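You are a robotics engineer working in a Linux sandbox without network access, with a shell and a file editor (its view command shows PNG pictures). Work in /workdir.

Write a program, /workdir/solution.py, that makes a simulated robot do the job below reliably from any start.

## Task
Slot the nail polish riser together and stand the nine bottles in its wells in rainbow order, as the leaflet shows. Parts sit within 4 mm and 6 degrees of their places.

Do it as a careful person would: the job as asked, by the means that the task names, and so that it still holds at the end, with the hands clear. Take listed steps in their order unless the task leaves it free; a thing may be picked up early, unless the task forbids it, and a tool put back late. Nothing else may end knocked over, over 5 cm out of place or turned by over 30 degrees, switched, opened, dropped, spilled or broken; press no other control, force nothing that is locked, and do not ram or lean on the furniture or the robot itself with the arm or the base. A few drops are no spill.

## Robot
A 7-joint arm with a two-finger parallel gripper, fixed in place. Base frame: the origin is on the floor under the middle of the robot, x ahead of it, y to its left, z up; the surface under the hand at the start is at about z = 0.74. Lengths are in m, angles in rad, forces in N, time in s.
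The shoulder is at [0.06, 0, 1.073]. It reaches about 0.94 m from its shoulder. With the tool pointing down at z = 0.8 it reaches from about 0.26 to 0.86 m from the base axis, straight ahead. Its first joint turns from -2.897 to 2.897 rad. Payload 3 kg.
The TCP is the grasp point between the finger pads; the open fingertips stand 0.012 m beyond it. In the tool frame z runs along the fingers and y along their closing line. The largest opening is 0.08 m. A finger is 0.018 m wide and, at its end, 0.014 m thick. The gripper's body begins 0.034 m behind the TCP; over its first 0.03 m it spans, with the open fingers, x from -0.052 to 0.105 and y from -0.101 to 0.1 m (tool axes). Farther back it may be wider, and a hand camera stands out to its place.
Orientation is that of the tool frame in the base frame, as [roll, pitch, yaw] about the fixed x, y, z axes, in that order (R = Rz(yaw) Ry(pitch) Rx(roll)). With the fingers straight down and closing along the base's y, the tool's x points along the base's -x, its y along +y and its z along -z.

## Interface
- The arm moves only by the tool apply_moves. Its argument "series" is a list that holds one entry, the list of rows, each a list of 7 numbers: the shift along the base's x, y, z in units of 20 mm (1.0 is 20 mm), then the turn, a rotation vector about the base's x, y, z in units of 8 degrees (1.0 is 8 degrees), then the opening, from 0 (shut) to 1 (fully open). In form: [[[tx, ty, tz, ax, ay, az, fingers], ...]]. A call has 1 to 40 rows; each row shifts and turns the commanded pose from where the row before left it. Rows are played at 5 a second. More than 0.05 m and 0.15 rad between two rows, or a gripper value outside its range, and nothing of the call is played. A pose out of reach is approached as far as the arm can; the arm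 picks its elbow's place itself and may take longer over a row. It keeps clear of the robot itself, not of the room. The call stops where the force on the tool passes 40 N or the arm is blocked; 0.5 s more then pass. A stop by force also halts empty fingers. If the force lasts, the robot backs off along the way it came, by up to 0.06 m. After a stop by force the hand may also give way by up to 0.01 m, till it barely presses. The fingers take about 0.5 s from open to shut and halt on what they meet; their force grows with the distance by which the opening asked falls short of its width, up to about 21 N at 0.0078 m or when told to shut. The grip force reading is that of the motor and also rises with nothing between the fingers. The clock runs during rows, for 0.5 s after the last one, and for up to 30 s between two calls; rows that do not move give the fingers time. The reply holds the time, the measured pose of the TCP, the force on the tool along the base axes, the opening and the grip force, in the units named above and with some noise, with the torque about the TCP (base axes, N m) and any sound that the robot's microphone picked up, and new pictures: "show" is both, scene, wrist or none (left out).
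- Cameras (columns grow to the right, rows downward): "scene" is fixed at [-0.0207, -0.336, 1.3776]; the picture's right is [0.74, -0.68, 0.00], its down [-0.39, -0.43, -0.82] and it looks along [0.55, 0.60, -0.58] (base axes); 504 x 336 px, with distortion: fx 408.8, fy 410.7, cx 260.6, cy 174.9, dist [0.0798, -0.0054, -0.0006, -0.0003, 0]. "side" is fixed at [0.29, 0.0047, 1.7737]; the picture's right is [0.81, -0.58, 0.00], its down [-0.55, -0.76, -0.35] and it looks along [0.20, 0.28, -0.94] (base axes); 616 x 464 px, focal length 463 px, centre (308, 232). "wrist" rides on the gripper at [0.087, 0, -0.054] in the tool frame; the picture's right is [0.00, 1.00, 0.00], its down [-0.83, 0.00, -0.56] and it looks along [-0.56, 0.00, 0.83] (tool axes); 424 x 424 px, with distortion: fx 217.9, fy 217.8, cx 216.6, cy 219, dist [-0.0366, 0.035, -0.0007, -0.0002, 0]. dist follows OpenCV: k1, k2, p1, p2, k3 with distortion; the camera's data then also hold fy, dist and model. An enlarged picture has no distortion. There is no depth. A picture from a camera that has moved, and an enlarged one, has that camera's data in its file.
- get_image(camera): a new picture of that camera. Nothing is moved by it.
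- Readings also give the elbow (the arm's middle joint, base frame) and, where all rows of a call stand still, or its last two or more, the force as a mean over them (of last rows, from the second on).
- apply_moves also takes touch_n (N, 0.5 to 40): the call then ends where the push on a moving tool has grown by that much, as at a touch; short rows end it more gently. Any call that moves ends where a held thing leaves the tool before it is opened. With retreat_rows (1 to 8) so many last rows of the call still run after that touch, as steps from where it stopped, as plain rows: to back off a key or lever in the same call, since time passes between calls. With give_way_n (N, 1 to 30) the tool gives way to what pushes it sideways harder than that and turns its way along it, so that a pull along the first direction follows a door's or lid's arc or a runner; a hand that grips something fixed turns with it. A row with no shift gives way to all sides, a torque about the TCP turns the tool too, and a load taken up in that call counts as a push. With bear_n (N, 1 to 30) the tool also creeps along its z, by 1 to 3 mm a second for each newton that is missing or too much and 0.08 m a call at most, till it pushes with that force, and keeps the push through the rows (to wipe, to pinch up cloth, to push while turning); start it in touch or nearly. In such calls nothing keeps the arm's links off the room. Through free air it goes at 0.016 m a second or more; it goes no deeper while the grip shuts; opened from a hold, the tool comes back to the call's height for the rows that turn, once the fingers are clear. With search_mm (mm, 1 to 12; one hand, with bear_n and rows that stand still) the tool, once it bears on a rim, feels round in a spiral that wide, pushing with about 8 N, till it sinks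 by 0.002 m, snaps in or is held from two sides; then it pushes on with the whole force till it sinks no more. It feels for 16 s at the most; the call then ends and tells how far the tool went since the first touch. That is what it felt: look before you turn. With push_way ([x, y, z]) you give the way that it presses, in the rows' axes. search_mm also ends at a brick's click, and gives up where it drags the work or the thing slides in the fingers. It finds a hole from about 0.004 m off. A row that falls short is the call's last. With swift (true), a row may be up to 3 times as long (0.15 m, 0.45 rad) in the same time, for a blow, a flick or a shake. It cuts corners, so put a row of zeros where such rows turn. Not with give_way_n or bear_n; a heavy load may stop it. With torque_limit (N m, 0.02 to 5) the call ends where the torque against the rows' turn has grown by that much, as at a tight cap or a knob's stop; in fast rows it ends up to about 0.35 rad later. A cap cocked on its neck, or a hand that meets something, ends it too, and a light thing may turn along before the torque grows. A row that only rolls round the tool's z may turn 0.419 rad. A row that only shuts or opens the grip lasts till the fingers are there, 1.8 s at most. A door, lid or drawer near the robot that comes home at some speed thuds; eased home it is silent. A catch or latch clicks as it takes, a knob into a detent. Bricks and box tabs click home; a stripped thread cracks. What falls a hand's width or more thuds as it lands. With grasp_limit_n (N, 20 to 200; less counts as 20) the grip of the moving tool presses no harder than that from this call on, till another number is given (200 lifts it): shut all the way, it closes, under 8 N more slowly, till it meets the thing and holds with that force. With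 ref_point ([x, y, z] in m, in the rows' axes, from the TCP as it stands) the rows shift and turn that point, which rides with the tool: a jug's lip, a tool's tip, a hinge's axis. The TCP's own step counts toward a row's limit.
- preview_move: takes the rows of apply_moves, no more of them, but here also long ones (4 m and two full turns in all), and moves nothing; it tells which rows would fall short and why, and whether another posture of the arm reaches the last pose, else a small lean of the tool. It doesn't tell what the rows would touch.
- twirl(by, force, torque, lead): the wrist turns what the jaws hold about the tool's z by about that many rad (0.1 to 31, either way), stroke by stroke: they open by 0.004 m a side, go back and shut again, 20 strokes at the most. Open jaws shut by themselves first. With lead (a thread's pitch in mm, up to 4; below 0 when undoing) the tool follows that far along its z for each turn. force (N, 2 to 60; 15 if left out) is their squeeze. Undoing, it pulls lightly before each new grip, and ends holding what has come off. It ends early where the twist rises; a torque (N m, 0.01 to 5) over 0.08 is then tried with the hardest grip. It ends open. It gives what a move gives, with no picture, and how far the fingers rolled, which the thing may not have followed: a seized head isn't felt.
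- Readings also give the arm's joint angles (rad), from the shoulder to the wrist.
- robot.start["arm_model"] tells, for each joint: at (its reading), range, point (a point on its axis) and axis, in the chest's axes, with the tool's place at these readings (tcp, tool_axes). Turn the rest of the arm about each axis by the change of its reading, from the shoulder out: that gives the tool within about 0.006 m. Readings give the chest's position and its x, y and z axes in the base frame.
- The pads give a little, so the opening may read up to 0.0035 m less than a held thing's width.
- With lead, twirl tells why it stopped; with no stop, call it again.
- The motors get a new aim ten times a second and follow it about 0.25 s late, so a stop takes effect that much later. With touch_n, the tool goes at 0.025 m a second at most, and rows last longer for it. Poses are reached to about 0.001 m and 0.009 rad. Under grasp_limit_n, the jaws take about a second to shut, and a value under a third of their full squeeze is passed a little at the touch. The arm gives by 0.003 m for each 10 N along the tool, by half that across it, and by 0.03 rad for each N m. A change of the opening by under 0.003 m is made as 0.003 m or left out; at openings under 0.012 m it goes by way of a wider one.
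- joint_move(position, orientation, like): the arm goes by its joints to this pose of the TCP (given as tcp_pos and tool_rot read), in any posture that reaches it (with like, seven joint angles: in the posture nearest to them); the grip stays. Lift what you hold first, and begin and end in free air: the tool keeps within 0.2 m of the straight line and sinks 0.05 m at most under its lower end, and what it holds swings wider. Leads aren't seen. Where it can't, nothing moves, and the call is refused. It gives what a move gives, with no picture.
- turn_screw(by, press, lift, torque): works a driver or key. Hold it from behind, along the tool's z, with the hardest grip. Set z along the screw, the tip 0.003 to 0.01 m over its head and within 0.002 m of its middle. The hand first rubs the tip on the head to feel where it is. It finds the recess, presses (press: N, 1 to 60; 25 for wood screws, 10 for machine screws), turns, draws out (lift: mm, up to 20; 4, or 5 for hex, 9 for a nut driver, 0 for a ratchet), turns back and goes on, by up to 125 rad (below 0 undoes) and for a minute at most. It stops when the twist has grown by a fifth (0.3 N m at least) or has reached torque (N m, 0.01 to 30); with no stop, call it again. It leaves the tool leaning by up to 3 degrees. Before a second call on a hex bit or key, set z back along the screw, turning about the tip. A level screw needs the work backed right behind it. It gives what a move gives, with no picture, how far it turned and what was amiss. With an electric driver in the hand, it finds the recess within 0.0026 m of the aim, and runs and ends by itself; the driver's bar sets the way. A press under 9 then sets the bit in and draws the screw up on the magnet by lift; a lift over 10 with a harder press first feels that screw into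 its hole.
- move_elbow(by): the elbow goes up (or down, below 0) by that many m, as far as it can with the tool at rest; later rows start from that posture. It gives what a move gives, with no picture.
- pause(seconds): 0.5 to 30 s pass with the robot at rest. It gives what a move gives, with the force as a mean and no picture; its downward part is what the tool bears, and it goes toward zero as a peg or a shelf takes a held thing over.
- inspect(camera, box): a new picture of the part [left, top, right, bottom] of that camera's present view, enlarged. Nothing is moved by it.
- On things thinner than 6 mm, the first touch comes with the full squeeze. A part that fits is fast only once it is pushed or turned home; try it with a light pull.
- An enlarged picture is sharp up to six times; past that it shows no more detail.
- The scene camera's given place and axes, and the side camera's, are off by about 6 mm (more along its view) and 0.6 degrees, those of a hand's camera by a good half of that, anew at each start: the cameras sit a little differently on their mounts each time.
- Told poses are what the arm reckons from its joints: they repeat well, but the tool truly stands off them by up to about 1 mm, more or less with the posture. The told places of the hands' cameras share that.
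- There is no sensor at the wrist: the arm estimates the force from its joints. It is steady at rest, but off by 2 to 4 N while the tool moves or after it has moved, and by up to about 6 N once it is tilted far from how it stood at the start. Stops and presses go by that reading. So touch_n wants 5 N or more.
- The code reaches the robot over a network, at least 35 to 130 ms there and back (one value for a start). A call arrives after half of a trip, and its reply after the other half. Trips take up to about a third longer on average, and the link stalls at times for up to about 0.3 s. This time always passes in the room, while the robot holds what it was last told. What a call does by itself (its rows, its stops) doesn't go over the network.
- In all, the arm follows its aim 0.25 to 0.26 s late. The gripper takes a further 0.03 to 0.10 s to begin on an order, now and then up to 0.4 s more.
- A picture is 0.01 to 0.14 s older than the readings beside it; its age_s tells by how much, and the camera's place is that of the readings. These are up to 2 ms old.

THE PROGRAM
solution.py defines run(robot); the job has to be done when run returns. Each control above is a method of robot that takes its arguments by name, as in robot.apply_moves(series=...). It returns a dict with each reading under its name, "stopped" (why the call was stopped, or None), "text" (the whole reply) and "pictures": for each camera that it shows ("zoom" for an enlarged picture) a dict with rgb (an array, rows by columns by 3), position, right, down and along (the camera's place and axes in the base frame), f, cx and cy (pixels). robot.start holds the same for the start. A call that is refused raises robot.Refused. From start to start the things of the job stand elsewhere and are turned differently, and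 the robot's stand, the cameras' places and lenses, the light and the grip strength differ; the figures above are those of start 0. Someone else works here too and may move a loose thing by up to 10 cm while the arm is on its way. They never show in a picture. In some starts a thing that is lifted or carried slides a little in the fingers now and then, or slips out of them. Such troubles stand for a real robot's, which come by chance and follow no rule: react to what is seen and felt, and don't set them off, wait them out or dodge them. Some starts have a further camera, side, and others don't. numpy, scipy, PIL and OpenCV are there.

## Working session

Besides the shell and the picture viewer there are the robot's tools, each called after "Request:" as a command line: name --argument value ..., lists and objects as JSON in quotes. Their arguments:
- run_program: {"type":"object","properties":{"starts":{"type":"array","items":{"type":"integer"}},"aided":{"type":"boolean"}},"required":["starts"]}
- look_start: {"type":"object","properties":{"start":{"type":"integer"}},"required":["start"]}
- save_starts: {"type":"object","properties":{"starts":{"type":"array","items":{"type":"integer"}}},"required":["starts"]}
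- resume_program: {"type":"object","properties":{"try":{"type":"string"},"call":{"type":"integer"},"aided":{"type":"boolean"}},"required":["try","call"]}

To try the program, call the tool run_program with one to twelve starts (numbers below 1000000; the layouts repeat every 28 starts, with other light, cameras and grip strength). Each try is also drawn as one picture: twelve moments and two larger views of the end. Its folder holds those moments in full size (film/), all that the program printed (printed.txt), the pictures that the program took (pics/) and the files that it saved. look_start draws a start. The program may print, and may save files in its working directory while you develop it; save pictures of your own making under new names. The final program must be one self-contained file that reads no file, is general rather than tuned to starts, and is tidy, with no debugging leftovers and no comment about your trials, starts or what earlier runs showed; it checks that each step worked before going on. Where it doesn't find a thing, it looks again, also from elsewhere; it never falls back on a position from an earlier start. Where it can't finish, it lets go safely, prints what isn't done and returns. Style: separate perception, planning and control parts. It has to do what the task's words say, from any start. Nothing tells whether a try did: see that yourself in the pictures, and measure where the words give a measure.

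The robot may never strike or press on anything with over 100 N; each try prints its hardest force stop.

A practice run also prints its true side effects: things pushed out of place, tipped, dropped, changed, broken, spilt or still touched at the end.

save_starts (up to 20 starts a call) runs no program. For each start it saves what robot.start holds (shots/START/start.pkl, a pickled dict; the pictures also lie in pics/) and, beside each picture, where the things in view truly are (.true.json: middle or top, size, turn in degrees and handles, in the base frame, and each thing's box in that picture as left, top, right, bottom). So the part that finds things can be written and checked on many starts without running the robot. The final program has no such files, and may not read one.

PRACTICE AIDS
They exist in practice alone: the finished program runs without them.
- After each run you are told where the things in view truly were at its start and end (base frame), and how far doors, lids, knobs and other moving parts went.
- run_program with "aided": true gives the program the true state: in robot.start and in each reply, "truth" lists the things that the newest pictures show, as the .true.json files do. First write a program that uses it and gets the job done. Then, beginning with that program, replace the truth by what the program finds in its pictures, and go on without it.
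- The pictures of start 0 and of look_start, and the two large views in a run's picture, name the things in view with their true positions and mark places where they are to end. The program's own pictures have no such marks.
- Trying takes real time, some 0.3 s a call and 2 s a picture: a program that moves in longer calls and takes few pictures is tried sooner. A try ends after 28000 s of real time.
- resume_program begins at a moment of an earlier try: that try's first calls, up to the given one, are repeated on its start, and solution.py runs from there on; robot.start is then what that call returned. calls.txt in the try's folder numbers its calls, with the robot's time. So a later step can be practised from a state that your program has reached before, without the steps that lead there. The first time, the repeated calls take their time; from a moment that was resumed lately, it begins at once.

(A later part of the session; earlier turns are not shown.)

```bash
cd /workdir; awk '{printf "%s:%s:%s:%.1f  ", $1,$2,substr($4,1,1),$2-p; p=$2; if (NR%8==0) print ""}' runs/034_start181/calls.txt; cat dev/trace.py
```

```text
1:6.2:a:6.2  2:8.5:j:2.3  3:10.8:a:2.3  4:11.0:i:0.2  5:13.6:a:2.6  6:13.8:i:0.2  7:16.7:a:2.9  8:16.8:i:0.1  
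9:22.7:a:5.9  10:24.6:j:1.9  11:28.2:a:3.6  12:28.4:i:0.2  13:32.5:a:4.1  14:32.6:i:0.1  15:34.5:a:1.9  16:34.6:i:0.1  
17:39.1:a:4.5  18:39.3:i:0.2  19:43.8:a:4.5  20:45.4:j:1.6  21:51.8:a:6.4  22:52.0:i:0.2  23:70.8:a:18.8  24:70.9:i:0.1  
25:75.4:a:4.5  26:75.6:i:0.2  27:107.3:a:31.7  28:107.4:i:0.1  29:112.3:a:4.9  30:112.4:i:0.1  31:114.1:a:1.7  32:115.3:a:1.2  
33:119.9:a:4.6  34:120.0:i:0.1  35:124.0:a:4.0  36:124.2:i:0.2  37:125.3:a:1.1  38:127.5:a:2.2  39:127.7:i:0.2  40:129.2:a:1.5  
41:130.9:a:1.7  42:131.0:i:0.1  43:134.3:a:3.3  44:134.4:i:0.1  45:137.5:a:3.1  46:137.6:i:0.1  47:144.9:a:7.3  48:145.0:i:0.1  
49:149.6:a:4.6  50:149.7:i:0.1  51:151.3:a:1.6  52:152.6:a:1.3  53:156.3:a:3.7  54:156.4:i:0.1  55:160.4:a:4.0  56:160.5:i:0.1  
57:161.9:a:1.4  58:164.4:a:2.5  59:164.5:i:0.1  60:166.1:a:1.6  61:167.8:a:1.7  62:167.9:i:0.1  63:171.4:a:3.5  64:171.5:i:0.1  
65:174.6:a:3.1  66:174.7:i:0.1  67:186.5:a:11.8  68:186.7:i:0.2  69:192.1:a:5.4  70:192.2:i:0.1  71:196.7:a:4.5  72:200.3:a:3.6  
73:200.4:i:0.1  74:205.1:a:4.7  75:205.2:i:0.1  76:206.6:a:1.4  77:207.8:a:1.2  78:211.3:a:3.5  79:211.4:i:0.1  80:214.8:a:3.4  
81:214.9:i:0.1  82:216.2:a:1.3  83:218.9:a:2.7  84:219.0:i:0.1  85:220.5:a:1.5  86:222.1:a:1.6  87:222.3:i:0.2  88:228.3:a:6.0  
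89:228.4:i:0.1  90:231.6:a:3.2  91:231.7:i:0.1  92:241.2:a:9.5  93:241.3:i:0.1  94:246.0:a:4.7  95:246.1:i:0.1  96:247.7:a:1.6  
97:248.9:a:1.2  98:251.4:a:2.5  99:251.5:i:0.1  100:254.9:a:3.4  101:255.0:i:0.1  102:256.3:a:1.3  103:259.1:a:2.8  104:259.2:i:0.1  
105:260.8:a:1.6  106:262.4:a:1.6  107:262.6:i:0.2  108:268.1:a:5.5  109:269.9:j:1.8  110:276.4:a:6.5  111:276.5:i:0.1  112:281.1:a:4.6  
113:281.3:i:0.2  114:282.9:a:1.6  115:284.1:a:1.2  116:287.4:a:3.3  117:287.6:i:0.2  118:291.0:a:3.4  119:291.1:i:0.1  120:292.4:a:1.3  
121:295.1:a:2.7  122:295.2:i:0.1  123:297.1:a:1.9  124:298.8:a:1.7  125:298.9:i:0.1  126:304.5:a:5.6  127:304.6:i:0.1  128:309.7:a:5.1  
129:309.8:i:0.1  130:311.1:a:1.3  131:312.5:a:1.4  132:313.7:a:1.2  133:318.5:a:4.8  134:318.6:i:0.1  135:322.6:a:4.0  136:322.7:i:0.1  
137:324.4:a:1.7  138:326.7:a:2.3  139:326.8:i:0.1  140:328.7:a:1.9  141:330.3:a:1.6  142:330.4:i:0.1  143:334.8:a:4.4  144:334.9:i:0.1  
145:340.0:a:5.1  146:340.1:i:0.1  147:341.7:a:1.6  148:342.9:a:1.2  149:346.6:a:3.7  150:346.8:i:0.2  151:351.1:a:4.3  152:351.2:i:0.1  
153:353.3:a:2.1  154:355.7:a:2.4  155:355.8:i:0.1  156:357.7:a:1.9  157:359.4:a:1.7  158:359.5:i:0.1  159:364.2:a:4.7  160:364.3:i:0.1  
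161:369.4:a:5.1  162:369.5:i:0.1  163:371.1:a:1.6  164:372.3:a:1.2  165:376.8:a:4.5  166:376.9:i:0.1  167:381.3:a:4.4  168:381.4:i:0.1  
169:382.8:a:1.4  170:385.1:a:2.3  171:385.2:i:0.1  172:387.0:a:1.8  173:388.7:a:1.7  174:388.8:i:0.1  175:395.1:a:6.3  176:395.2:i:0.1  
177:400.0:a:4.8  178:400.1:i:0.1  179:401.7:a:1.6  180:402.9:a:1.2  181:407.1:a:4.2  182:407.3:i:0.2  183:412.5:a:5.2  184:412.6:i:0.1  
185:414.1:a:1.5  186:416.4:a:2.3  187:416.5:i:0.1  188:418.4:a:1.9  189:420.0:a:1.6  190:420.1:i:0.1  191:425.0:a:4.9  192:425.1:i:0.1  
193:429.9:a:4.8  194:430.1:i:0.2  195:431.7:a:1.6  196:432.9:a:1.2  197:435.6:a:2.7  198:435.7:i:0.1  199:439.9:a:4.2  200:440.0:i:0.1  
201:441.5:a:1.5  202:443.5:a:2.0  203:443.7:i:0.2  204:445.3:a:1.6  205:446.9:a:1.6  206:447.0:i:0.1  207:451.4:a:4.4  208:451.6:i:0.2  
209:456.1:a:4.5  210:456.3:i:0.2  211:457.9:a:1.6  212:459.1:a:1.2  213:462.8:a:3.7  214:462.9:i:0.1  215:467.7:a:4.8  216:467.8:i:0.1  
217:469.1:a:1.3  218:471.3:a:2.2  219:471.4:i:0.1  220:473.4:a:2.0  221:475.0:a:1.6  222:475.2:i:0.2  223:481.1:a:5.9  224:481.2:i:0.1  
225:485.7:a:4.5  226:485.8:i:0.1  227:487.4:a:1.6  228:488.6:a:1.2  229:492.1:a:3.5  230:492.3:i:0.2  231:496.9:a:4.6  232:497.1:i:0.2  
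233:498.7:a:1.6  234:500.9:a:2.2  235:501.0:i:0.1  236:503.4:a:2.4  237:505.0:a:1.6  238:505.1:i:0.1  239:510.6:a:5.5  240:510.8:i:0.2  
241:515.1:a:4.3  242:515.2:i:0.1  243:516.9:a:1.7  244:518.1:a:1.2  245:521.6:a:3.5  246:521.8:i:0.2  247:525.9:a:4.1  248:526.0:i:0.1  
249:527.6:a:1.6  250:529.1:a:1.5  251:529.2:i:0.1  252:530.7:a:1.5  253:530.8:i:0.1  254:532.5:a:1.7  255:534.8:a:2.3  256:534.9:i:0.1  
257:536.6:a:1.7  258:538.2:a:1.6  259:538.3:i:0.1  260:545.5:a:7.2  261:545.6:i:0.1  262:550.2:a:4.6  263:550.3:i:0.1  264:551.9:a:1.6  
265:553.1:a:1.2  266:558.7:a:5.6  267:558.8:i:0.1  268:563.3:a:4.5  269:563.4:i:0.1  270:564.7:a:1.3  271:566.8:a:2.1  272:566.9:i:0.1  
273:568.2:a:1.3  274:569.8:a:1.6  275:569.9:i:0.1  276:573.7:a:3.8  277:573.8:i:0.1  278:576.5:a:2.7  279:576.7:i:0.2  

# ---- dev tracing (not part of the final program) ----
import pickle as _pickle, time as _time, sys as _sys, traceback as _tb
_plain_run = run
_CAP = 1500
_FAULTS = {}
def run(robot):
    LOG = []; T0 = _time.time(); state = dict(n=0, clock=0, truth=None, job=None, pic=0)
    trace = open('trace.txt', 'w')
    def note(*a): print('%4d %5.0f' % (state['n'], state['clock']), *a, file=trace, flush=True)
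    class Proxy:
        start = robot.start; Refused = robot.Refused
        def __getattr__(s, k):
            f = getattr(robot, k)
            def g(**kw):
                if k == 'apply_moves' and state.get('drop') is not None:
                    rows = kw['series'][0][:state.pop('drop')]; w = state['job'].arm.width
                    note('INJECT drop after', len(rows), 'rows'); state['n'] += 1
                    f(series=[rows + [[0] * 6 + [(w + .012) / .08]] * 3]); r = f(series=[[[0] * 7] * 3]); state['n'] += 1
                    r['stopped'] = 'injected: the held thing left the tool'; return r
                r = f(**kw); state['n'] += 1; state['clock'] = r.get('clock', state['clock'])
                if k == 'joint_move': note('JOINT MOVE', np.round(state.get('q', 0), 2), '->', np.round(r['joint angles'], 2), r['stopped'], np.round((np.array(r['tcp_pos']) - kw['position']) * 1000, 1), 'held', state['job'].world.held and state['job'].world.held.name)
                if 'joint angles' in r: state['q'] = r['joint angles']; state.setdefault('Q', []).append((state['n'], r['joint angles']))
                if k == 'inspect': state['truth'] = r.get('truth'); state['pic'] = state['n']
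                if r.get('stopped') and (kw.get('touch_n') not in (6, 7, 14) or r.get('width') < 0.002): note('   stop:', r['stopped'], 'w', r.get('width'), 'F', r.get('wrist_force'))
                if 'sound' in r.get('text', '').lower() or 'heard' in r.get('text', '').lower(): note('   text:', [l for l in r['text'].split('\n') if 'sound' in l.lower() or 'heard' in l.lower()])
                return r
            return g
    SH = {'riser base': BASE, 'stepped side panel': PANEL, 'riser shelf': SHELF, 'polish bottle': BOTTLE}
    def err(th):
        tr = [t for t in (state['truth'] or []) if SH.get(t['name']) is th.shape]
        if not tr: return ''
        t = min(tr, key=lambda t: np.linalg.norm(th.middle - t['centre']))
        return 'err %s tilt %.1f/%s' % (((th.middle - t['centre']) / MM).round(1), tilt_of(th.pose) / DEG, t.get('tilt'))
    def rel(a, b):
        d = inverse(a) @ b; return np.r_[d[:3, 3] / MM, turn_of(d) / DEG].round(1)
    np.set_printoptions(suppress=True, linewidth=200)
    def wrap(cls, name, before=None, after=None):
        f = getattr(cls, name)
        def g(self, *a, **k):
            c = before(self, *a, **k) if before else None
            r = f(self, *a, **k)
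            if after: after(self, r, c, *a, **k)
            return r
        setattr(cls, name, g)
    def snap():
        w = state['job'].world
        return dict(felt=w.felt, things=[(t.name, t.pose.copy(), t.lost) for t in [w.base] + w.parts], seated={p.name: t.name for p, t in w.seated.items()}, held=w.held and w.held.name, hold=w.hold,
                    clutter={k: (t.pose, t.shape.corners.min(0), t.shape.corners.max(0)) for k, t in w.clutter.items()})
    def looked(self, v, c, *a, **k):
        v.n = state['pic']
        who = [f.name for f in _tb.extract_stack() if f.name not in ('g', 'looked', 'look', 'close_look')][-1]
        LOG.append(dict(n=v.n, who=who, tool=v.tool, width=self.width, truth=state['truth'], world=snap(), mount=self.camera.mount, grey=self.camera.grey))
    wrap(Job, '__init__', before=lambda s, r: state.update(job=s))
    wrap(Arm, 'look', after=looked)
    G = globals(); plain_fit = G['fit']
    def fit2(*a, **k):
        state['fit'] = r = plain_fit(*a, **k); return r
    G['fit'] = fit2
    def fs(): return 'm %.2f n %d' % (state['fit'].match, state['fit'].count)
    wrap(World, 'measure', before=lambda s, p, *a, **k: p.pose, after=lambda s, r, c, p, v, sp, margin=1, by_colour=True: note('  measure', p.name, r, fs(), rel(c, p.pose), err(p)) if (r is False and margin) or (len(v) == 1 and r and 'review' not in [f.name for f in _tb.extract_stack()]) else None)
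    wrap(World, 'measure_riser', before=lambda s, *a, **k: s.base.pose, after=lambda s, r, c, v, sp: note('  riser', r, fs(), rel(c, s.base.pose), err(s.base)))
    wrap(World, 'measure_hold', before=lambda s, v: s.hold, after=lambda s, r, c, v: note('  hold', r, fs(), rel(np.eye(4), s.hold @ inverse(c)), err(s.held)))
    wrap(World, 'find', after=lambda s, r, c, *a, **k: note('find -> missing', [t.name for t in s.missing()]))
    wrap(Lookout, 'survey', after=lambda s, r, c: note('surveyed; mount', rel(np.eye(4), s.arm.camera.mount), 'real %.0fs' % (_time.time() - T0)))
    wrap(Handler, 'pick', before=lambda s, m: note('PICK', m.part.name, '->', m.place and m.place.name, 'cost %.1f' % m.cost, 'at', m.part.middle.round(3), 'tilt %.0f' % (tilt_of(m.part.pose) / DEG), 'pick', (tool_angles(m.pick.tool) / DEG).round(), 'put', (tool_angles(m.put.tool) / DEG).round(), 'open %.0f' % (m.pick.opening / MM), 'real %.0fs' % (_time.time() - T0)))
    wrap(World, 'inspect', after=lambda s, r, c, v: note('INSPECTED', len(v), 'views; base tilt %.1f' % (tilt_of(s.base.pose) / DEG), err(s.base), *['| %s %s' % (p.name, rel(s.base.pose @ p.pose, aligned(t.shape, t.pose, s.base.pose @ p.pose))) for p, t in s.seated.items() if t.shape is not BOTTLE], len(s.seated)))
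    wrap(Handler, 'carry', before=lambda s, m: note('PUT', m.part.name, '->', m.place and m.place.name))
    wrap(Handler, 'press', after=lambda s, r, c, seat, off, f: note('  PRESS', f, 'height %.1f' % (r / MM), rel(seat, aligned(s.world.held.shape, s.world.held.pose, seat))))
    faults = list(_FAULTS.get(tuple(np.round(robot.start['pictures']['scene']['position'], 4)), [])); counts = {}
    def inject(s, m):
        kind = 'bottle' if m.part.shape is BOTTLE else m.part.name[:5]
        counts[kind] = counts.get(kind, 0) + 1
        for ft in faults:
            if ft[1:3] == (kind, counts[kind]):
                if ft[0] == 'drop': state['drop'] = ft[3]
                if ft[0] == 'blind': state['blind'] = m; note('INJECT blind')
                if ft[0] == 'shift':
                    w = s.world; note('INJECT shift', ft[3]); w.carry_along(w.riser(), shifted(w.base.pose, (*ft[3], 0)))
    wrap(Handler, 'pick', after=lambda s, r, c, m: inject(s, m))
    plain_hold = World.measure_hold
    World.measure_hold = lambda s, v: False if state.get('blind') is state['job'].move else plain_hold(s, v)
    wrap(Handler, 'set_down_by_feel', before=lambda s, m: note('BY FEEL', m.part.name))
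    def capped(s):
        if any(ft[0] == 'end' and len(s.world.seated) >= ft[1] and not s.world.missing() for ft in faults): raise Stuck('dev end')
        if state['clock'] > _CAP: raise Stuck('dev cap')
    wrap(Job, 'step', before=capped)
    wrap(Job, 'recover', before=lambda s: note('SETBACK', _sys.exc_info()[1]))
    try:
        _plain_run(Proxy())
    except Exception:
        note(_tb.format_exc()); print(_tb.format_exc()[-1500:])
    import resource; note('END real %.0fs cpu %.0fs mem %d' % (_time.time() - T0, _time.process_time(), resource.getrusage(0).ru_maxrss / 1024))
    _pickle.dump(dict(log=LOG, Q=state.get('Q'), end=snap(), start={k: v for k, v in robot.start.items() if k != 'pictures'}), open('trace.pkl', 'wb'))
```

```bash
cd /workdir; cut -c1-200 runs/034_start181/trace.txt | sed -n 140,214p
```

```text
 196   433 PUT teal -> teal
 198   436   hold True m 0.38 n 115 [0. 0. 0. 0. 0. 0.] 
 198   436   riser True m 0.78 n 836 [-0.1  0.   0.4 -0.2  0.1  0. ] 
 198   436   measure shelf 3 True m 0.94 n 144 [ 0.1 -0.3 -0.   0.1 -0.2 -0. ] 
 200   440   hold True m 0.63 n 114 [0. 0. 0. 0. 0. 0.] 
 200   440   riser True m 0.87 n 376 [ 0.1 -0.9 -0.1 -0.3 -0.   0.1] 
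 200   440   measure shelf 3 True m 0.97 n 93 [ 0.  -0.1  0.   0.   0.   0. ] 
 203   444   hold True m 0.63 n 89 [0. 0. 0. 0. 0. 0.] 
 203   444   PRESS 7 height 0.6 [ 0.2  0.9  0.5  0.3 -0.1 -0. ]
 206   447   riser True m 0.77 n 896 [ 0.2  0.5 -0.2  0.2  0.  -0.1] 
 206   447   measure teal True m 0.91 n 113 [ 0.1 -0.9  0.4 -0.   0.4  0. ] 
 206   447 PICK blue -> blue cost 1.0 at [0.548 0.43  0.786] tilt 1 pick [ 38. -10.  -1.] put [ 31. -10.   0.] open 34 real 100s
 208   452   measure blue True m 0.86 n 137 [ 0.2 -3.4  0.   0.   0.   0. ] 
 210   456   measure blue True m 0.74 n 134 [ 0.3  0.  -0.7  0.   0.   0. ] 
 212   459 PUT blue -> blue
 214   463   hold True m 0.82 n 106 [ 0.2 -1.7 -0.7  1.2 -0.  -0.2] 
 214   463   riser True m 0.80 n 736 [-0.1 -0.4  0.4 -0.1 -0.1  0. ] 
 214   463   measure shelf 3 True m 0.94 n 94 [-0.3  0.   0.  -0.  -0.1 -0. ] 
 216   468   hold True m 0.87 n 110 [ 0.  0.  0.  0. -0.  0.] 
 216   468   riser True m 0.87 n 303 [ 0.  -0.5 -0.2 -0.2  0.   0.1] 
 216   468   measure shelf 3 True m 0.97 n 57 [-0.1 -0.   0.  -0.   0.1  0. ] 
 219   471   hold True m 0.88 n 87 [ 0.  0.  0.  0. -0.  0.] 
 219   471   PRESS 7 height 1.4 [ 1.1  0.5  1.3 -0.4 -0.   0. ]
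 222   475   riser True m 0.78 n 837 [-0.2  0.5 -0.   0.   0.  -0. ] 
 222   475   measure blue True m 0.92 n 113 [ 0.6  0.9  0.6 -0.1  0.6  0. ] 
 222   475 PICK purple -> purple cost 0.8 at [0.417 0.358 0.789] tilt 0 pick [41.  0.  0.] put [ 2. -0.  0.] open 34 real 105s
 224   481   measure purple True m 0.88 n 137 [-0.8 -1.6 -1.   0.   0.   0. ] 
 226   486   measure purple True m 0.84 n 139 [ 0.6 -0.  -1.5  0.   0.   0. ] 
 228   489 PUT purple -> purple
 230   492   hold True m 0.54 n 111 [ 0.4 -1.7 -1.3  0.4 -0.4  0. ] 
 230   492   riser True m 0.78 n 539 [-0.8  0.3  0.7  0.1  0.1 -0.1] 
 230   492   measure shelf 2 True m 0.53 n 194 [ 0.  -0.2 -0.1  0.   0.   0. ] 
 232   497   hold True m 0.53 n 113 [0. 0. 0. 0. 0. 0.] 
 232   497   riser True m 0.83 n 344 [ 0.1 -0.4 -0.3  0.  -0.   0. ] 
 232   497   measure shelf 2 True m 0.94 n 145 [-0.1  0.1 -0.   0.1  0.  -0. ] 
 235   501   hold True m 0.62 n 85 [0. 0. 0. 0. 0. 0.] 
 235   501   PRESS 7 height 1.1 [ 0.1 -1.9  0.9 -0.8 -0.4  0. ]
 238   505   riser True m 0.78 n 682 [-0.   0.1  0.2 -0.1 -0.   0. ] 
 238   505   measure purple True m 0.89 n 114 [ 0.2 -0.8  0.4  0.1  0.4  0. ] 
 238   505 PICK pink -> pink cost 0.9 at [0.519 0.347 0.788] tilt 1 pick [19. -9.  0.] put [ 32. -10.   0.] open 34 real 111s
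 240   511   measure pink True m 0.88 n 138 [-1.2 -1.7 -0.7  0.   0.   0. ] 
 242   515   measure pink True m 0.74 n 135 [-0.3 -0.1 -0.3  0.   0.   0. ] 
 244   518 PUT pink -> pink
 246   522   hold True m 0.80 n 104 [0. 0. 0. 0. 0. 0.] 
 246   522   riser True m 0.79 n 794 [ 0.6  0.  -0.2 -0.1  0.1  0.1] 
 246   522   measure shelf 2 True m 0.95 n 144 [-0.3  0.1 -0.1  0.1 -0.1  0. ] 
 248   526   hold True m 0.76 n 105 [0. 0. 0. 0. 0. 0.] 
 248   526   riser True m 0.84 n 318 [-0.1 -0.2 -0.1 -0.  -0.   0. ] 
 248   526   measure shelf 2 True m 0.97 n 92 [-0.   0.  -0.   0.  -0.1  0. ] 
 251   529   hold True m 0.53 n 93 [0. 0. 0. 0. 0. 0.] 
 251   529   PRESS 7 height 10.7 [ 1.  -0.2 10.6 -0.2 -0.2  0. ]
 253   531   hold True m 0.51 n 111 [0. 0. 0. 0. 0. 0.] 
 253   531   riser True m 0.83 n 299 [ 0.1  0.1  0.  -0.  -0.   0. ] 
 253   531   measure shelf 2 True m 0.97 n 90 [-0. -0. -0.  0. -0.  0.] 
 256   535   hold True m 0.63 n 90 [0. 0. 0. 0. 0. 0.] 
 256   535   PRESS 7 height 0.7 [ 0.5  1.   0.7  0.1  0.2 -0. ]
 259   538   riser True m 0.79 n 945 [ 0.1  0.2 -0.1  0.1  0.1 -0. ] 
 259   538   measure pink True m 0.91 n 113 [ 0.6 -0.9  0.4 -0.   0.2  0. ] 
 259   538 PICK black -> black cost 1.5 at [0.341 0.26  0.78 ] tilt 0 pick [172. -10.   0.] put [ 32. -10.   0.] open 34 real 118s
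 261   546   measure black True m 0.79 n 138 [-0.2  3.  -0.9  0.   0.   0. ] 
 263   550   measure black True m 0.82 n 135 [-0.3  0.6 -0.6  0.   0.   0. ] 
 265   553 PUT black -> black
 267   559   hold True m 0.59 n 111 [0. 0. 0. 0. 0. 0.] 
 267   559   riser True m 0.79 n 750 [-0.5 -0.5 -0.  -0.1 -0.   0.1] 
 267   559   measure shelf 2 True m 0.94 n 94 [-0.1 -0.  -0.   0.  -0.   0. ] 
 269   563   hold True m 0.53 n 110 [ 1.4 -1.5 -1.3 -0.2 -0.7  0.1] 
 269   563   riser True m 0.83 n 258 [ 0.5 -0.   0.4  0.   0.  -0. ] 
 269   563   measure shelf 2 True m 0.91 n 56 [ 0.1 -0.   0.  -0.   0.  -0. ] 
 272   567   hold True m 0.66 n 91 [ 0.  0.  0.  0. -0. -0.] 
 272   567   PRESS 7 height 1.5 [0.6 0.1 1.5 0.3 0.1 0. ]
 275   570   riser True m 0.79 n 911 [-0.5  0.3 -0.3  0.   0.  -0. ] 
 275   570   measure black True m 0.83 n 113 [ 0.4  0.5  0.4  0.   0.7 -0. ] 
 279   577   riser True m 0.79 n 2824 [ 0.2  1.4 -0.8 -0.  -0.1 -0.3] 
 279   577 INSPECTED 2 views; base tilt 0.0  | left panel [ 0.7 -0.4 -0.4 -0.5 -0.3  0.1] | right panel [ 0.2 -0.1 -0.1 -0.5  0.2 -0.2] | top shelf [-0.3  1.  -0.7 -0.1  0.4  0.2] | middle shelf [ 0.2
 279   577 END real 125s cpu 123s mem 241
```

```bash
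cd /workdir; cat src/10_geometry.py
```

```text
"""Slots the nail polish riser together and stands the bottles in it in rainbow order.

The file has five parts: geometry (poses and shapes), perception (pictures to poses),
planning (reach, clearance, grips, free places), control (the arm) and the job itself.
Lengths are in metres, angles in radians, and poses are 4 x 4 matrices in the base frame.
"""
import itertools
from contextlib import suppress
from dataclasses import dataclass, field
from functools import lru_cache

import cv2
import numpy as np
from scipy.ndimage import gaussian_filter1d
from scipy.optimize import least_squares, linear_sum_assignment
from scipy.spatial.transform import Rotation

# ======================================================================================
# Geometry
# ======================================================================================

MM = 0.001
DEG = np.pi / 180
UP = np.array([0.0, 0.0, 1.0])

OPEN = 80 * MM                      # the fingers' largest opening
TABLE_Z = 0.74
FELT_Z = TABLE_Z + 8 * MM
FELT_HALF = np.array([450, 175]) * MM
TABLE_X, TABLE_Y = (-0.7, 0.5), (-0.4, 0.19)    # the open table top, from the felt's middle
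BOARD = 16 * MM                     # thickness of the base and of a shelf
SLOT_X = 105 * MM                   # slots and mortises lie this far from the middle
SLOT_DEPTH = 10 * MM
WELL_DEPTH = 10 * MM
WELL_X = np.array([-60, 0, 60]) * MM
STEP_Y = np.array([-50, 0, 50]) * MM
TREAD_Z = np.array([24, 54, 84]) * MM
TAB_HEIGHT = 16 * MM
BOTTLE_HEIGHT = 78 * MM
BOTTLE_RADIUS = 15 * MM
HOLDER_FLOOR = 5 * MM

# The leaflet's rows from the top step down, each from left to right as seen from the front.
RAINBOW = (("red", "orange", "yellow"), ("green", "teal", "blue"), ("purple", "pink", "black"))
COLOURS = sum(RAINBOW, ())


def pose_of(position=(0, 0, 0), turn=(0, 0, 0)):
    """The pose with this position and this rotation vector."""
    pose = np.eye(4)
    pose[:3, :3] = Rotation.from_rotvec(turn).as_matrix()
    pose[:3, 3] = position
    return pose


def frame_of(position, x, y, z):
    """The pose with this position and, as nearly as can be, these axes."""
    u, _, vt = np.linalg.svd(np.column_stack([x, y, z]))
    pose = pose_of(position)
    pose[:3, :3] = u @ vt
    return pose


def flat_pose(x, y, z, yaw):
    return pose_of((x, y, z), (0, 0, yaw))


def inverse(pose):
    return np.linalg.inv(pose)


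def moved(pose, points):
    return np.asarray(points) @ pose[:3, :3].T + pose[:3, 3]


def shifted(pose, shift):
    return pose_of(shift) @ pose


def turn_of(rotation):
    return Rotation.from_matrix(rotation[:3, :3]).as_rotvec()


def yaw_of(vector):
    return np.arctan2(vector[1], vector[0])


def tilt_of(pose):
    return np.arccos(np.clip(pose[2, 2], -1, 1))


def wrapped(angle, middle=0.0):
    return (angle - middle + np.pi) % (2 * np.pi) - np.pi + middle


def unit(vectors):
    vectors = np.asarray(vectors, float)
    return vectors / np.maximum(np.linalg.norm(vectors, axis=-1, keepdims=True), 1e-12)


def distance(a, b):
    """How far apart the origins of two poses are."""
    return np.linalg.norm(a[:3, 3] - b[:3, 3])


def axis_pose(foot, axis):
    """A pose at `foot` whose z runs along `axis`."""
    hinge = np.cross(UP, axis)
    return pose_of(foot, unit(hinge) * np.arctan2(np.linalg.norm(hinge), axis[2]))


def stood_along(pose, axis):
    """The pose, turned about its origin by the least angle that lays its z along `axis`."""
    return pose @ axis_pose((0, 0, 0), axis @ pose[:3, :3])


def tool_pose(position, heading, pitch=0.0, roll=0.0):
    """A pose of the hand, fingers down. Its camera looks toward `heading`; `pitch` leans it that way."""
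    pose = pose_of(position)
    pose[:3, :3] = Rotation.from_euler("xyz", [roll, pitch, heading]).as_matrix() @ np.diag([-1.0, 1.0, -1.0])
    return pose


def tool_angles(pose):
    """Heading, pitch and roll of a pose of the hand; the heading is unwrapped to suit the wrist's range."""
    roll, pitch, heading = Rotation.from_matrix(pose[:3, :3] @ np.diag([-1.0, 1.0, -1.0])).as_euler("xyz")
    return np.array([wrapped(heading, yaw_of(pose[:3, 3]) + 45 * DEG), pitch, roll])


class Solid:
    """A convex body given by its faces, with its corners and with points spread over its skin."""

    def __init__(self, normals, corners, skin):
        self.normals, self.corners, self.skin = normals, corners, skin
        self.offsets = (corners @ normals.T).max(0)

    def at(self, pose):
        return Solid(self.normals @ pose[:3, :3].T, moved(pose, self.corners), moved(pose, self.skin))

    def gap(self, points):
        """Each point's distance from the body (a little less near corners), negative inside it."""
        return (points @ self.normals.T - self.offsets).max(-1)

    def blocks(self, eye, points, margin):
        """Which lines of sight from `eye` to `points` cross the body grown by `margin`."""
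        room = self.offsets + margin - self.normals @ eye
        rate = (points - eye) @ self.normals.T
        reach = room / np.where(np.abs(rate) < 1e-12, 1e-12, rate)
        enter = np.where(rate < -1e-12, reach, 0.0).max(1)
        leave = np.where(rate >= -1e-12, reach, 1.0).min(1)
        return np.maximum(enter, 0.0) < np.minimum(leave, 1.0)


def box(xs, ys, zs, spacing=6):
    """A box between these bounds (mm)."""
    ticks = [np.linspace(a, b, int(np.ceil(abs(b - a) / spacing)) + 1) for a, b in (xs, ys, zs)]
    grid = np.stack(np.meshgrid(*ticks, indexing="ij"), -1)
    on_skin = np.ones(grid.shape[:3], bool)
    on_skin[1:-1, 1:-1, 1:-1] = False
    corners = np.array(list(itertools.product(xs, ys, zs))) * MM
    return Solid(np.vstack([np.eye(3), -np.eye(3)]), corners, grid[on_skin] * MM)


def spokes(count):
    angles = np.arange(count) * 2 * np.pi / count
    return np.column_stack([np.cos(angles), np.sin(angles), np.zeros(count)])


def cylinder(radius, bottom, top):
    """An upright cylinder (mm)."""
    heights = np.linspace(bottom, top, int((top - bottom) / 6) + 2)
    rings = [(spokes(16) * radius + UP * z) * MM for z in heights]
    skin = np.vstack(rings + [[UP * bottom * MM, UP * top * MM]])
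    return Solid(np.vstack([spokes(16), UP, -UP]), np.vstack([rings[0], rings[-1]]), skin)


# An edge sample is a row of: point, tangent, the normals of the two faces that meet there, and two flags.
POINT, TANGENT, FACE, FLANK, CREASE, BRIGHT = slice(0, 3), slice(3, 6), slice(6, 9), slice(9, 12), 12, 13


def edge_samples(points, tangents, face, flank, crease=True, bright=False):
    """`crease`: the edge shows also where both faces are seen. `bright`: the face is lighter than the flank."""
    rows = np.zeros((len(points), 14))
    rows[:, POINT] = np.asarray(points) * MM
    rows[:, TANGENT], rows[:, FACE], rows[:, FLANK] = unit(tangents), unit(face), unit(flank)
    rows[:, CREASE], rows[:, BRIGHT] = crease, bright
    return rows


def line_edge(a, b, face, flank, spacing, **flags):
    a, b = np.array(a, float), np.array(b, float)
    length = np.linalg.norm(b - a)
    inset = min(2.0, 0.25 * length) / length
    steps = np.linspace(inset, 1 - inset, max(3, int(length / spacing)))
    return edge_samples(a + np.outer(steps, b - a), b - a, face, flank, **flags)


def rectangle_edges(x, half_x, half_y, z, spacing, hole=False):
    """The rim of a level rectangle (mm), or of a rectangular hole, which is dark inside."""
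    corners = [(x + i * half_x, j * half_y, z) for i, j in ((-1, -1), (1, -1), (1, 1), (-1, 1))]
    rows = []
    for a, b in zip(corners, corners[1:] + corners[:1]):
        outward = np.cross(np.subtract(b, a), UP)
        rows.append(line_edge(a, b, UP, -outward if hole else outward, spacing, bright=hole))
    return np.vstack(rows)


def ring_edges(x, radius, z, face, flank, count, **flags):
    """A level circle (mm); `face` and `flank` are normals given as (outward, upward)."""
    out = spokes(count)
    return edge_samples(out * radius + (x, 0, z), np.cross(UP, out),
                        out * face[0] + UP * face[1], out * flank[0] + UP * flank[1], **flags)


def panel_edges():
    """The stepped outline on both faces and across them, with the chamfered top of each tab."""
    outline, rows = [(75, 0), (-75, 0)], []
    for y, z in zip(STEP_Y / MM, TREAD_Z / MM):
        outline += [(y - 25, z), (y - 8, z), (y - 8, z + 14), (y + 8, z + 14), (y + 8, z), (y + 25, z)]
        corners = np.array([(-1, -1), (1, -1), (1, 1), (-1, 1), (-1, -1)])
        shoulder, top = ([(*(corner * half + (0, y)), z + height) for corner in corners]
                         for half, height in (((4, 8), 14), ((3, 6), 16)))
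        for i, across in enumerate((True, False, True, False)):
            side = unit(np.cross(np.subtract(top[i + 1], top[i]), UP))
            chamfer = np.cross(np.subtract(top[i + 1], top[i]), np.subtract(top[i], shoulder[i]))
            rows += [line_edge(*ring[i:i + 2], face, flank, 1.5 if across else 5, crease=across)
                     for ring, face, flank in ((top, UP, chamfer), (shoulder, chamfer, side))]
    outline = np.array([(0, y, z) for y, z in outline], float)
    across = np.array([4.0, 0, 0])
    normals = unit(np.cross(across, np.roll(outline, -1, 0) - outline))
    shoulders = np.arange(4, len(outline), 6)
    for i, (a, b) in enumerate(zip(outline, np.roll(outline, -1, 0))):
        if i not in shoulders:
            rows += [line_edge(a + s * across, b + s * across, normals[i], s * across, 5) for s in (-1, 1)]
            if i - 1 not in shoulders:
                rows.append(line_edge(a - across, a + across, normals[i], normals[i - 1], 1.5))
    return np.vstack(rows)


def bottle_edges():
    profile = np.array([(0, 0), (14, 0), (15, 0.8), (14.9, 35.4), (13.8, 38.3), (10.5, 41.5), (7, 43),
                        (7, 43.9), (9.2, 43.9), (8.5, 77.3), (0, 77.6)])
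    steps = np.diff(profile, axis=0)
    normals = np.column_stack([steps[:, 1], -steps[:, 0]])
    rows = [ring_edges(0, *profile[i], normals[i], normals[i - 1], 40, crease=False) for i in (1, 2, 3, 4, 5, 9)]
    rows.append(ring_edges(0, *profile[8], normals[8], normals[7], 28))
    rows.append(ring_edges(0, 6.7, 77.9, (0, 1), (-0.1, 1), 28, bright=True))
    facets = spokes(96)
    for i in (2, 8):
        for before, out, after in zip(facets[0::2], facets[1::2], np.roll(facets, -2, 0)[0::2]):
            a, b = (out * r + UP * z for r, z in profile[i:i + 2])
            sides = [side * normals[i, 0] + UP * normals[i, 1] for side in (before, after)]
            rows.append(line_edge(a, b, *sides, 3, crease=False))
    return np.vstack(rows)


def moved_edges(pose, edges):
    rows = np.vstack(edges)
    rows[:, POINT] = moved(pose, rows[:, POINT])
    for direction in (TANGENT, FACE, FLANK):
        rows[:, direction] = rows[:, direction] @ pose[:3, :3].T
    return rows


class Shape:
    """A kind of thing: solids for clearance and sight lines, edges for fitting, and the `match` a true fit has.

    The edges of its `underside` lie in shadow and count only when it has turned over.
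    """

    def __init__(self, solids, edges=(), match=0.7, underside=()):
        self.solids, self.match = solids, match
        self.edges, self.all_edges = (np.vstack([np.zeros((0, 14)), *rows]) for rows in (edges, (*edges, *underside)))
        self.corners = np.vstack([solid.corners for solid in solids])
        self.skin = np.vstack([solid.skin for solid in solids])
        self.middle = (self.corners.min(0) + self.corners.max(0)) / 2
        self.radius = np.linalg.norm(self.corners - self.middle, axis=1).max()


# Every part's origin is the middle of its underside. A panel's steps rise toward its +y.
BASE = Shape([box((-125, 125), (-87, 87), (0, 16))],
             [rectangle_edges(0, 125, 87, 16, 7)]
             + [rectangle_edges(x, 4.5, 75.6, 16, 6, hole=True) for x in (-105, 105)])
SHELF_FACE = [rectangle_edges(0, 120, 23, 16, 6)] + [rectangle_edges(x, 4.75, 8.75, 16, 3, hole=True) for x in (-105, 105)]
SHELF = Shape([box((-120, 120), (-23, 23), (0, 16))],
              SHELF_FACE + [ring_edges(x, 16.05, 16, (0, 1), (-1, 0), 28, bright=True) for x in WELL_X / MM],
              underside=[moved_edges(pose_of(UP * BOARD, (np.pi, 0, 0)), SHELF_FACE)]
              + [line_edge((x, y, 0), (x, y, 16), (x, 0, 0), (0, y, 0), 4) for x in (-120, 120) for y in (-23, 23)])
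PANEL = Shape([box((-4, 4), (y - 25, y + 25), (0, z)) for y, z in zip(STEP_Y / MM, TREAD_Z / MM)]
              + [box((-4, 4), (y - 8, y + 8), (z, z + 15)) for y, z in zip(STEP_Y / MM, TREAD_Z / MM)],
              [panel_edges()], 0.55)
BOTTLE = Shape([cylinder(15, 1, 36), cylinder(11, 0, 41), cylinder(8.4, 41, 77.5)], [bottle_edges()], 0.5)
CAP, CAP_DOT = cylinder(9, 45, 78), cylinder(6.5, 77, 78)
BODY_POINTS = np.vstack([spokes(6) * 10 + UP * z for z in (9, 20, 31)]) * MM
CAP_POINTS = np.vstack([spokes(4) * 4 + UP * z for z in (51, 60, 69)]) * MM
HOLDER = Shape([box((-40, 40), (-50, 50), (0, 16))], [rectangle_edges(0, 40, 50, 16, 5)])
FELT = Shape([box((-450, 450), (-175, 175), (0, 8), 100)], [rectangle_edges(0, 450, 175, 8, 15)])


@lru_cache(maxsize=None)
def hand_solids(opening_mm):
    """The fingers at this opening, then the hand's body, its camera and the wrist, in the tool frame."""
    inner = opening_mm / 2
    fingers = [box(xs, sorted((side * inner, side * (inner + thickness))), zs, 50)
               for side in (-1, 1)
               for xs, thickness, zs in (((-9, 9), 14.5, (-8, 12)), ((-10, 10), 21, (-19, -8)),
                                         ((-11, 11), 28, (-36, -19)))]
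    return fingers + [box((-22, 22), (-101, 101), (-55, -34), 50), box((-33, 33), (-104, 104), (-135, -55), 50),
                      box((-53, -22), (-30, 30), (-135, -44), 50), box((66, 106), (-20, 20), (-80, -34), 50),
                      box((22, 90), (-12, 12), (-135, -55), 50), box((-62, 62), (-62, 62), (-290, -135), 50)]


@dataclass(eq=False)
class Thing:
    """A part or an obstacle, and where it is believed to be; while it is `lost`, where it last was."""
    name: str
    shape: Shape
    pose: np.ndarray
    lost: bool = False

    @property
    def middle(self):
        return moved(self.pose, self.shape.middle)

    def at(self, pose):
        return Thing(self.name, self.shape, pose)


def open_edges(thing, others):
    """The thing's edges, but for the rims of holes that other things fill."""
    edges = thing.shape.edges if tilt_of(thing.pose) < 50 * DEG else thing.shape.all_edges
    near = [other for other in others if other is not thing and
            np.linalg.norm(other.middle - thing.middle) < other.shape.radius + thing.shape.radius]
    keep = edges[:, BRIGHT] == 0
    keep[~keep] = room_at(moved(thing.pose, edges[~keep, POINT]), near) > 3 * MM
    return edges[keep]


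def joined(name, things):
    """The things as one rigid thing, in the frame of the first."""
    solids, edges = [], []
    for thing in things:
        pose = inverse(things[0].pose) @ thing.pose
        solids += [solid.at(pose) for solid in thing.shape.solids]
        edges.append(moved_edges(pose, [open_edges(thing, things)]))
    return Thing(name, Shape(solids, edges, 0.58), things[0].pose)


def resting(shape, *turns):
    """The pose of a shape on the level z = 0, its middle over the origin, after these turns (degrees about x, y, x)."""
    pose = pose_of(turn=Rotation.from_euler("xyx"[:len(turns)], turns, degrees=True).as_rotvec())
    return shifted(pose, -np.append(moved(pose, shape.middle)[:2], moved(pose, shape.corners)[:, 2].min()))


def twins(shape):
    """The turns about its own z that leave a shape as it was (a selection, for a bottle)."""
    count = {BOTTLE: 24, PANEL: 1}.get(shape, 2)
    return [flat_pose(0, 0, 0, 2 * np.pi * i / count) for i in range(count)]


def aligned(shape, pose, like):
    """Of the poses that put a shape in the same place as `pose` does, the one nearest to `like`."""
    if shape is BOTTLE:
        return frame_of(pose[:3, 3], *stood_along(like, pose[:3, 2])[:3, :3].T)
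    return max((pose @ twin for twin in twins(shape)), key=lambda twin: twin[:3, 0] @ like[:3, 0])


def mismatch(shape, a, b):
    """How far the shape's middle lies apart at two poses, and by what angle it is turned."""
    a = aligned(shape, a, b)
    return np.linalg.norm(moved(a, shape.middle) - moved(b, shape.middle)), np.linalg.norm(turn_of(inverse(a) @ b))


def lowest_of(thing):
    return moved(thing.pose, thing.shape.corners)[:, 2].min()


def gap_between(a, b):
    """How far two things are apart, below zero where they overlap; roughly, when they are far apart."""
    gap = np.linalg.norm(a.middle - b.middle) - a.shape.radius - b.shape.radius
    if gap > 30 * MM:
        return gap
    return min(solid.gap(moved(inverse(one.pose) @ other.pose, other.shape.skin)).min()
               for one, other in ((a, b), (b, a)) for solid in one.shape.solids)


def room_at(points, things):
    """Each point's distance from the nearest of these things."""
    room = np.full(np.shape(points)[:-1], np.inf)
    for thing in things:
        local = moved(inverse(thing.pose), points)
        for solid in thing.shape.solids:
            room = np.minimum(room, solid.gap(local))
    return room
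```

```bash
cd /workdir; cat src/25_fit.py; grep -n "cover(" src/*.py
```

```text
DIRECTIONS = 8


def edge_distances(view):
    """For each of several directions, every pixel's distance from an edge of the picture that faces that way."""
    if "edges" not in view.cache:
        smooth = cv2.GaussianBlur(view.image, (0, 0), 0.8)
        gain = 160 / (cv2.GaussianBlur(smooth.mean(-1), (0, 0), 3) + 40)
        slopes = np.stack([cv2.Sobel(smooth, cv2.CV_32F, *order) * gain[..., None] for order in ((1, 0), (0, 1))])
        channel = (slopes ** 2).sum(0).argmax(-1)
        dx, dy = np.take_along_axis(slopes, channel[None, ..., None], -1)[..., 0]
        edges = cv2.Canny(dx.astype(np.int16), dy.astype(np.int16), 20, 36, L2gradient=True) > 0
        facing = np.arctan2(dy, dx)
        layers = []
        for direction in np.arange(DIRECTIONS) * np.pi / DIRECTIONS:
            chosen = edges & (np.cos(2 * (facing - direction)) > np.cos(2 * np.pi / DIRECTIONS))
            layers.append(cv2.distanceTransform((~chosen).astype(np.uint8), cv2.DIST_L2, 3))
        view.cache["edges"] = np.minimum(np.stack(layers), 255).astype(np.uint8)
    return view.cache["edges"]


def in_sight(view, points, things, margin):
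    """Which points no thing hides from the view."""
    seen = np.ones(len(points), bool)
    for thing in things if len(points) else ():
        rays, offset = unit(points - view.eye), thing.middle - view.eye
        if np.linalg.norm(np.cross(rays, offset), axis=1).min() < thing.shape.radius + 2 * MM:
            back = inverse(thing.pose)
            for solid in thing.shape.solids:
                seen &= ~solid.blocks(moved(back, view.eye), moved(back, points), margin)
    return seen


class Outline:
    """The samples of a thing's edges that a view should show, with their places and normals in the picture."""

    def __init__(self, view, thing, others, held=False):
        edges, rotation = open_edges(thing, others), thing.pose[:3, :3]
        points = moved(thing.pose, edges[:, POINT])
        toward = (view.eye - points) @ rotation
        face, flank = ((edges[:, side] * toward).sum(1) > 0 for side in (FACE, FLANK))
        keep = (face != flank) | (face & flank & (edges[:, CREASE] > 0))
        self.possible = max(keep.sum(), 1)
        pixels = view.project(points)
        keep &= (sample(view.free if held else view.clear, pixels) > 0.99)
        keep &= ((pixels > 4) & (pixels < view.size - 5)).all(1)
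        keep[keep] = in_sight(view, points[keep], [thing], -0.7 * MM) & in_sight(view, points[keep], others, 1 * MM)
        edges, points, self.pixels = edges[keep], points[keep], pixels[keep]
        self.view, self.local, self.bright = view, edges[:, POINT], edges[:, BRIGHT] > 0
        self.scale = view.f / np.linalg.norm(points - view.eye, axis=1)
        self.tangents = unit(view.project(points + 1e-4 * edges[:, TANGENT] @ rotation.T) - self.pixels)
        self.normals = self.tangents[:, ::-1] * (1, -1)
        onto_face = edges[:, FACE] * (edges[:, FACE] * edges[:, FLANK]).sum(1, keepdims=True) - edges[:, FLANK]
        side = ((view.project(points + 1e-4 * onto_face @ rotation.T) - self.pixels) * self.normals).sum(1)
        self.normals *= np.where(side < 0, -1, 1)[:, None]
        self.slack = 0.6 + 0.3 * MM * self.scale

    def __len__(self):
        return len(self.local)

    def nearness(self, poses, blur):
        """For each pose of the thing, how many of the samples then lie near a like edge of the picture."""
        stride = max(1, len(self) // 120)
        local = self.local[::stride]
        pixels = np.round(self.view.project(local @ poses[:, :3, :3].transpose(0, 2, 1) + poses[:, None, :3, 3]))
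        columns, rows = np.moveaxis(np.clip(pixels, 0, self.view.size - 1).astype(int), -1, 0)
        facing = np.round(yaw_of(self.normals[::stride].T) / np.pi * DIRECTIONS).astype(int) % DIRECTIONS
        gaps = edge_distances(self.view)[facing, rows, columns]
        return np.maximum(0, 1 - gaps / (1.5 + blur * self.scale[::stride])).sum(1) * stride

    def measure(self):
        """Finds the steps in the picture across each sample: how far off they lie and how distinct they are."""
        offsets = np.arange(-9, 10) * np.maximum(self.slack, 1)[:, None] * 0.7
        along = np.array([-1.4, 0, 1.4])[:, None, None, None] * self.tangents[:, None]
        profiles = sample(self.view.image, self.pixels[:, None] + offsets[..., None] * self.normals[:, None] + along)
        profiles = profiles.mean(0)
        slopes = gaussian_filter1d(profiles, 1.0, axis=1, order=1) / 0.7
        strength = np.sqrt((slopes ** 2).mean(-1)) * 160 / (profiles.mean((1, 2))[:, None] + 40)
        strength *= ~self.bright[:, None] | (slopes.sum(-1) > 0)
        before, at, after = strength[:, :-2], strength[:, 1:-1], strength[:, 2:]
        peak = (at > before) & (at >= after)
        between = 0.5 * (after - before) / np.maximum(2 * at - before - after, 1e-6)
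        self.steps = offsets[:, 1:-1] + peak * between * (offsets[:, 1:2] - offsets[:, :1])
        self.strength = peak * at
        return self

    def misses(self, pose, tolerance):
        """With the thing at `pose`: each sample's way to its best step (in units of its slack), and its weight."""
        shifts = self.shifts(pose)
        gaps = (self.steps - shifts[:, None]) / self.slack[:, None]
        weights = ramp(self.strength, 1.2, 4) * np.exp(-0.5 * (gaps / tolerance) ** 2)
        best = (weights * np.minimum(self.strength, 25) ** 0.5).argmax(1)[:, None]
        return np.take_along_axis(gaps, best, 1)[:, 0], np.take_along_axis(weights, best, 1)[:, 0]

    def shifts(self, pose):
        return ((self.view.project(moved(pose, self.local)) - self.pixels) * self.normals).sum(1)


@dataclass
class Fit:
    """A pose fitted to pictures: the share of the edges in sight that `match`, the share `shown`, and their `count`."""
    pose: np.ndarray
    match: float = 0.0
    shown: float = 0.0
    count: int = 0


def outlines_of(thing, views, others, held=False):
    others = [other for other in others if other.name != thing.name]
    return [outline for view in views if len(outline := Outline(view, thing, others, held)) >= 8]


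def settle(unknowns, outlines, pose_for, tolerances):
    """Least squares over the unknowns, each with a prior of 0 +- 1, that bring the outlines onto their steps."""
    def shifts(values):
        pose = pose_for(values)
        return np.concatenate([outline.shifts(pose) / outline.slack for outline in outlines])

    here = shifts(unknowns)
    rates = np.column_stack([(shifts(unknowns + 1e-3 * step) - here) / 1e-3 for step in np.eye(len(unknowns))])
    for tolerance in tolerances:
        pose = pose_for(unknowns)
        gaps, weights = np.hstack([outline.misses(pose, tolerance) for outline in outlines])
        weighted = rates.T * weights / 2
        unknowns = unknowns + np.linalg.solve(weighted @ rates + np.eye(len(unknowns)), weighted @ gaps - unknowns)
    return unknowns


def fit(thing, views, others, spread, frame=None, held=False):
    """Fits a thing to the views' edges. `spread`: its doubt along (mm) and about (degrees) the axes of `frame`."""
    frame = flat_pose(*thing.middle, yaw_of(thing.pose[:3, 0])) if frame is None else frame
    spread = np.asarray(spread, float) * np.repeat([MM, DEG], 3)
    relative = inverse(frame) @ thing.pose

    def pose_for(values):
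        steps = np.atleast_2d(values) * spread
        poses = np.tile(np.eye(4), (len(steps), 1, 1))
        poses[:, :3, :3], poses[:, :3, 3] = Rotation.from_rotvec(steps[:, 3:]).as_matrix(), steps[:, :3]
        return (frame @ poses @ relative).reshape(np.shape(values)[:-1] + (4, 4))

    def refined(values):
        for tolerances in ((2.0, 1.5, 1.5, 1.0), (1.0, 0.8, 0.8)):
            outlines = [outline.measure() for outline in outlines_of(thing.at(pose_for(values)), views, others, held)]
            if not outlines:
                return Fit(thing.pose)
            values = settle(values, outlines, pose_for, tolerances)
        weights = np.concatenate([outline.misses(pose_for(values), 1.0)[1] for outline in outlines])
        shown = max(len(outline) / outline.possible for outline in outlines)
        return Fit(pose_for(values), weights.mean(), shown, len(weights))

    random = np.random.default_rng(0)
    sway = np.linalg.norm(spread[:3]) + thing.shape.radius * np.linalg.norm(spread[3:])
    swarm, width = np.zeros((1, 6)), 1.0
    while width * sway > 1 * MM and (outlines := outlines_of(thing.at(pose_for(swarm[0])), views, others, held)):
        count = 1500 if width == 1 else 500
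        swarm = np.vstack([swarm, swarm[random.integers(len(swarm), size=count)] + width * random.normal(size=(count, 6))])
        scores = sum(outline.nearness(pose_for(swarm), 0.3 * width * sway) for outline in outlines)
        scores = scores / sum(map(len, outlines)) - 0.003 * (swarm ** 2).sum(1)
        swarm, width = swarm[np.argsort(-scores)[:25]], width * 0.55
    near, far = refined(np.zeros(6)), refined(swarm[0])
    return far if far.match > near.match + 0.01 else near


def look_alikes(thing):
    """The thing, and where else it would look much the same: a shelf shifted so that one well stands for another."""
    return [thing.at(thing.pose @ pose_of((x, 0, 0))) for x in (WELL_X if thing.shape is SHELF else [0])]


def refit(thing, views, others, spread):
    """As `fit`; where that isn't convincing, the thing may have rocked or been moved, and is sought more widely."""
    result = fit(thing, views, others, spread)
    if result.count < 25 or result.match > (0.9 if thing.shape is SHELF else 0.8):
        return result
    wider = [fit(guess, views, others, np.maximum(spread, (5, 5, 3, 3, 3, 3))) for guess in look_alikes(thing)]
    wider = [one for one in wider if one.count > 80 and one.match > max(result.match + 0.08, thing.shape.match + 0.05)]
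    return max([result] + wider, key=lambda one: one.match)


def calibrate(thing, views, others):
    """The camera's true place on the hand against its told one, from views of one thing taken from all sides."""
    seen = [fit(thing, [view], others, (6, 6, 4, 1.5, 1.5, 2)) for view in views]
    pairs = [(view, one) for view, one in zip(views, seen) if one.match > 0.55 and one.shown > 0.5]
    if len(pairs) < 4:
        return None
    outlines = [outlines_of(thing.at(one.pose), [view], others)[0].measure() for view, one in pairs]
    aims = [outline.misses(one.pose, 0.8) for outline, (_, one) in zip(outlines, pairs)]
    spread = np.array([4 * MM] * 3 + [0.4 * DEG] * 3 + [10 * MM] * 3 + [3 * DEG] * 3)

    def residuals(values):
        mount, change = (pose_of(*part) for part in (values * spread).reshape(2, 2, 3))
        rows = [values]
        for outline, (gaps, weights) in zip(outlines, aims):
            view = outline.view
            pose = view.pose @ inverse(view.told @ mount) @ thing.pose @ change
            rows.append((outline.shifts(pose) / outline.slack - gaps) * np.sqrt(weights / 2))
        return np.concatenate(rows)

    result = least_squares(residuals, np.zeros(12), loss="soft_l1")
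    if np.sqrt(np.mean(result.fun[12:] ** 2)) > 0.8:
        return None
    return pose_of(*(result.x[:6] * spread[:6]).reshape(2, 3))
src/20_views.py:52:            self.free = 1 - self.cover([moved(tool, solid.corners) for solid in hand[:7]], 2 * MM)
src/20_views.py:54:            self.clear = self.free * (1 - self.cover(carried, 2 * MM))
src/20_views.py:71:    def cover(self, hulls, margin):
src/70_job.py:351:    def recover(self):
src/70_job.py:374:                self.recover()
```

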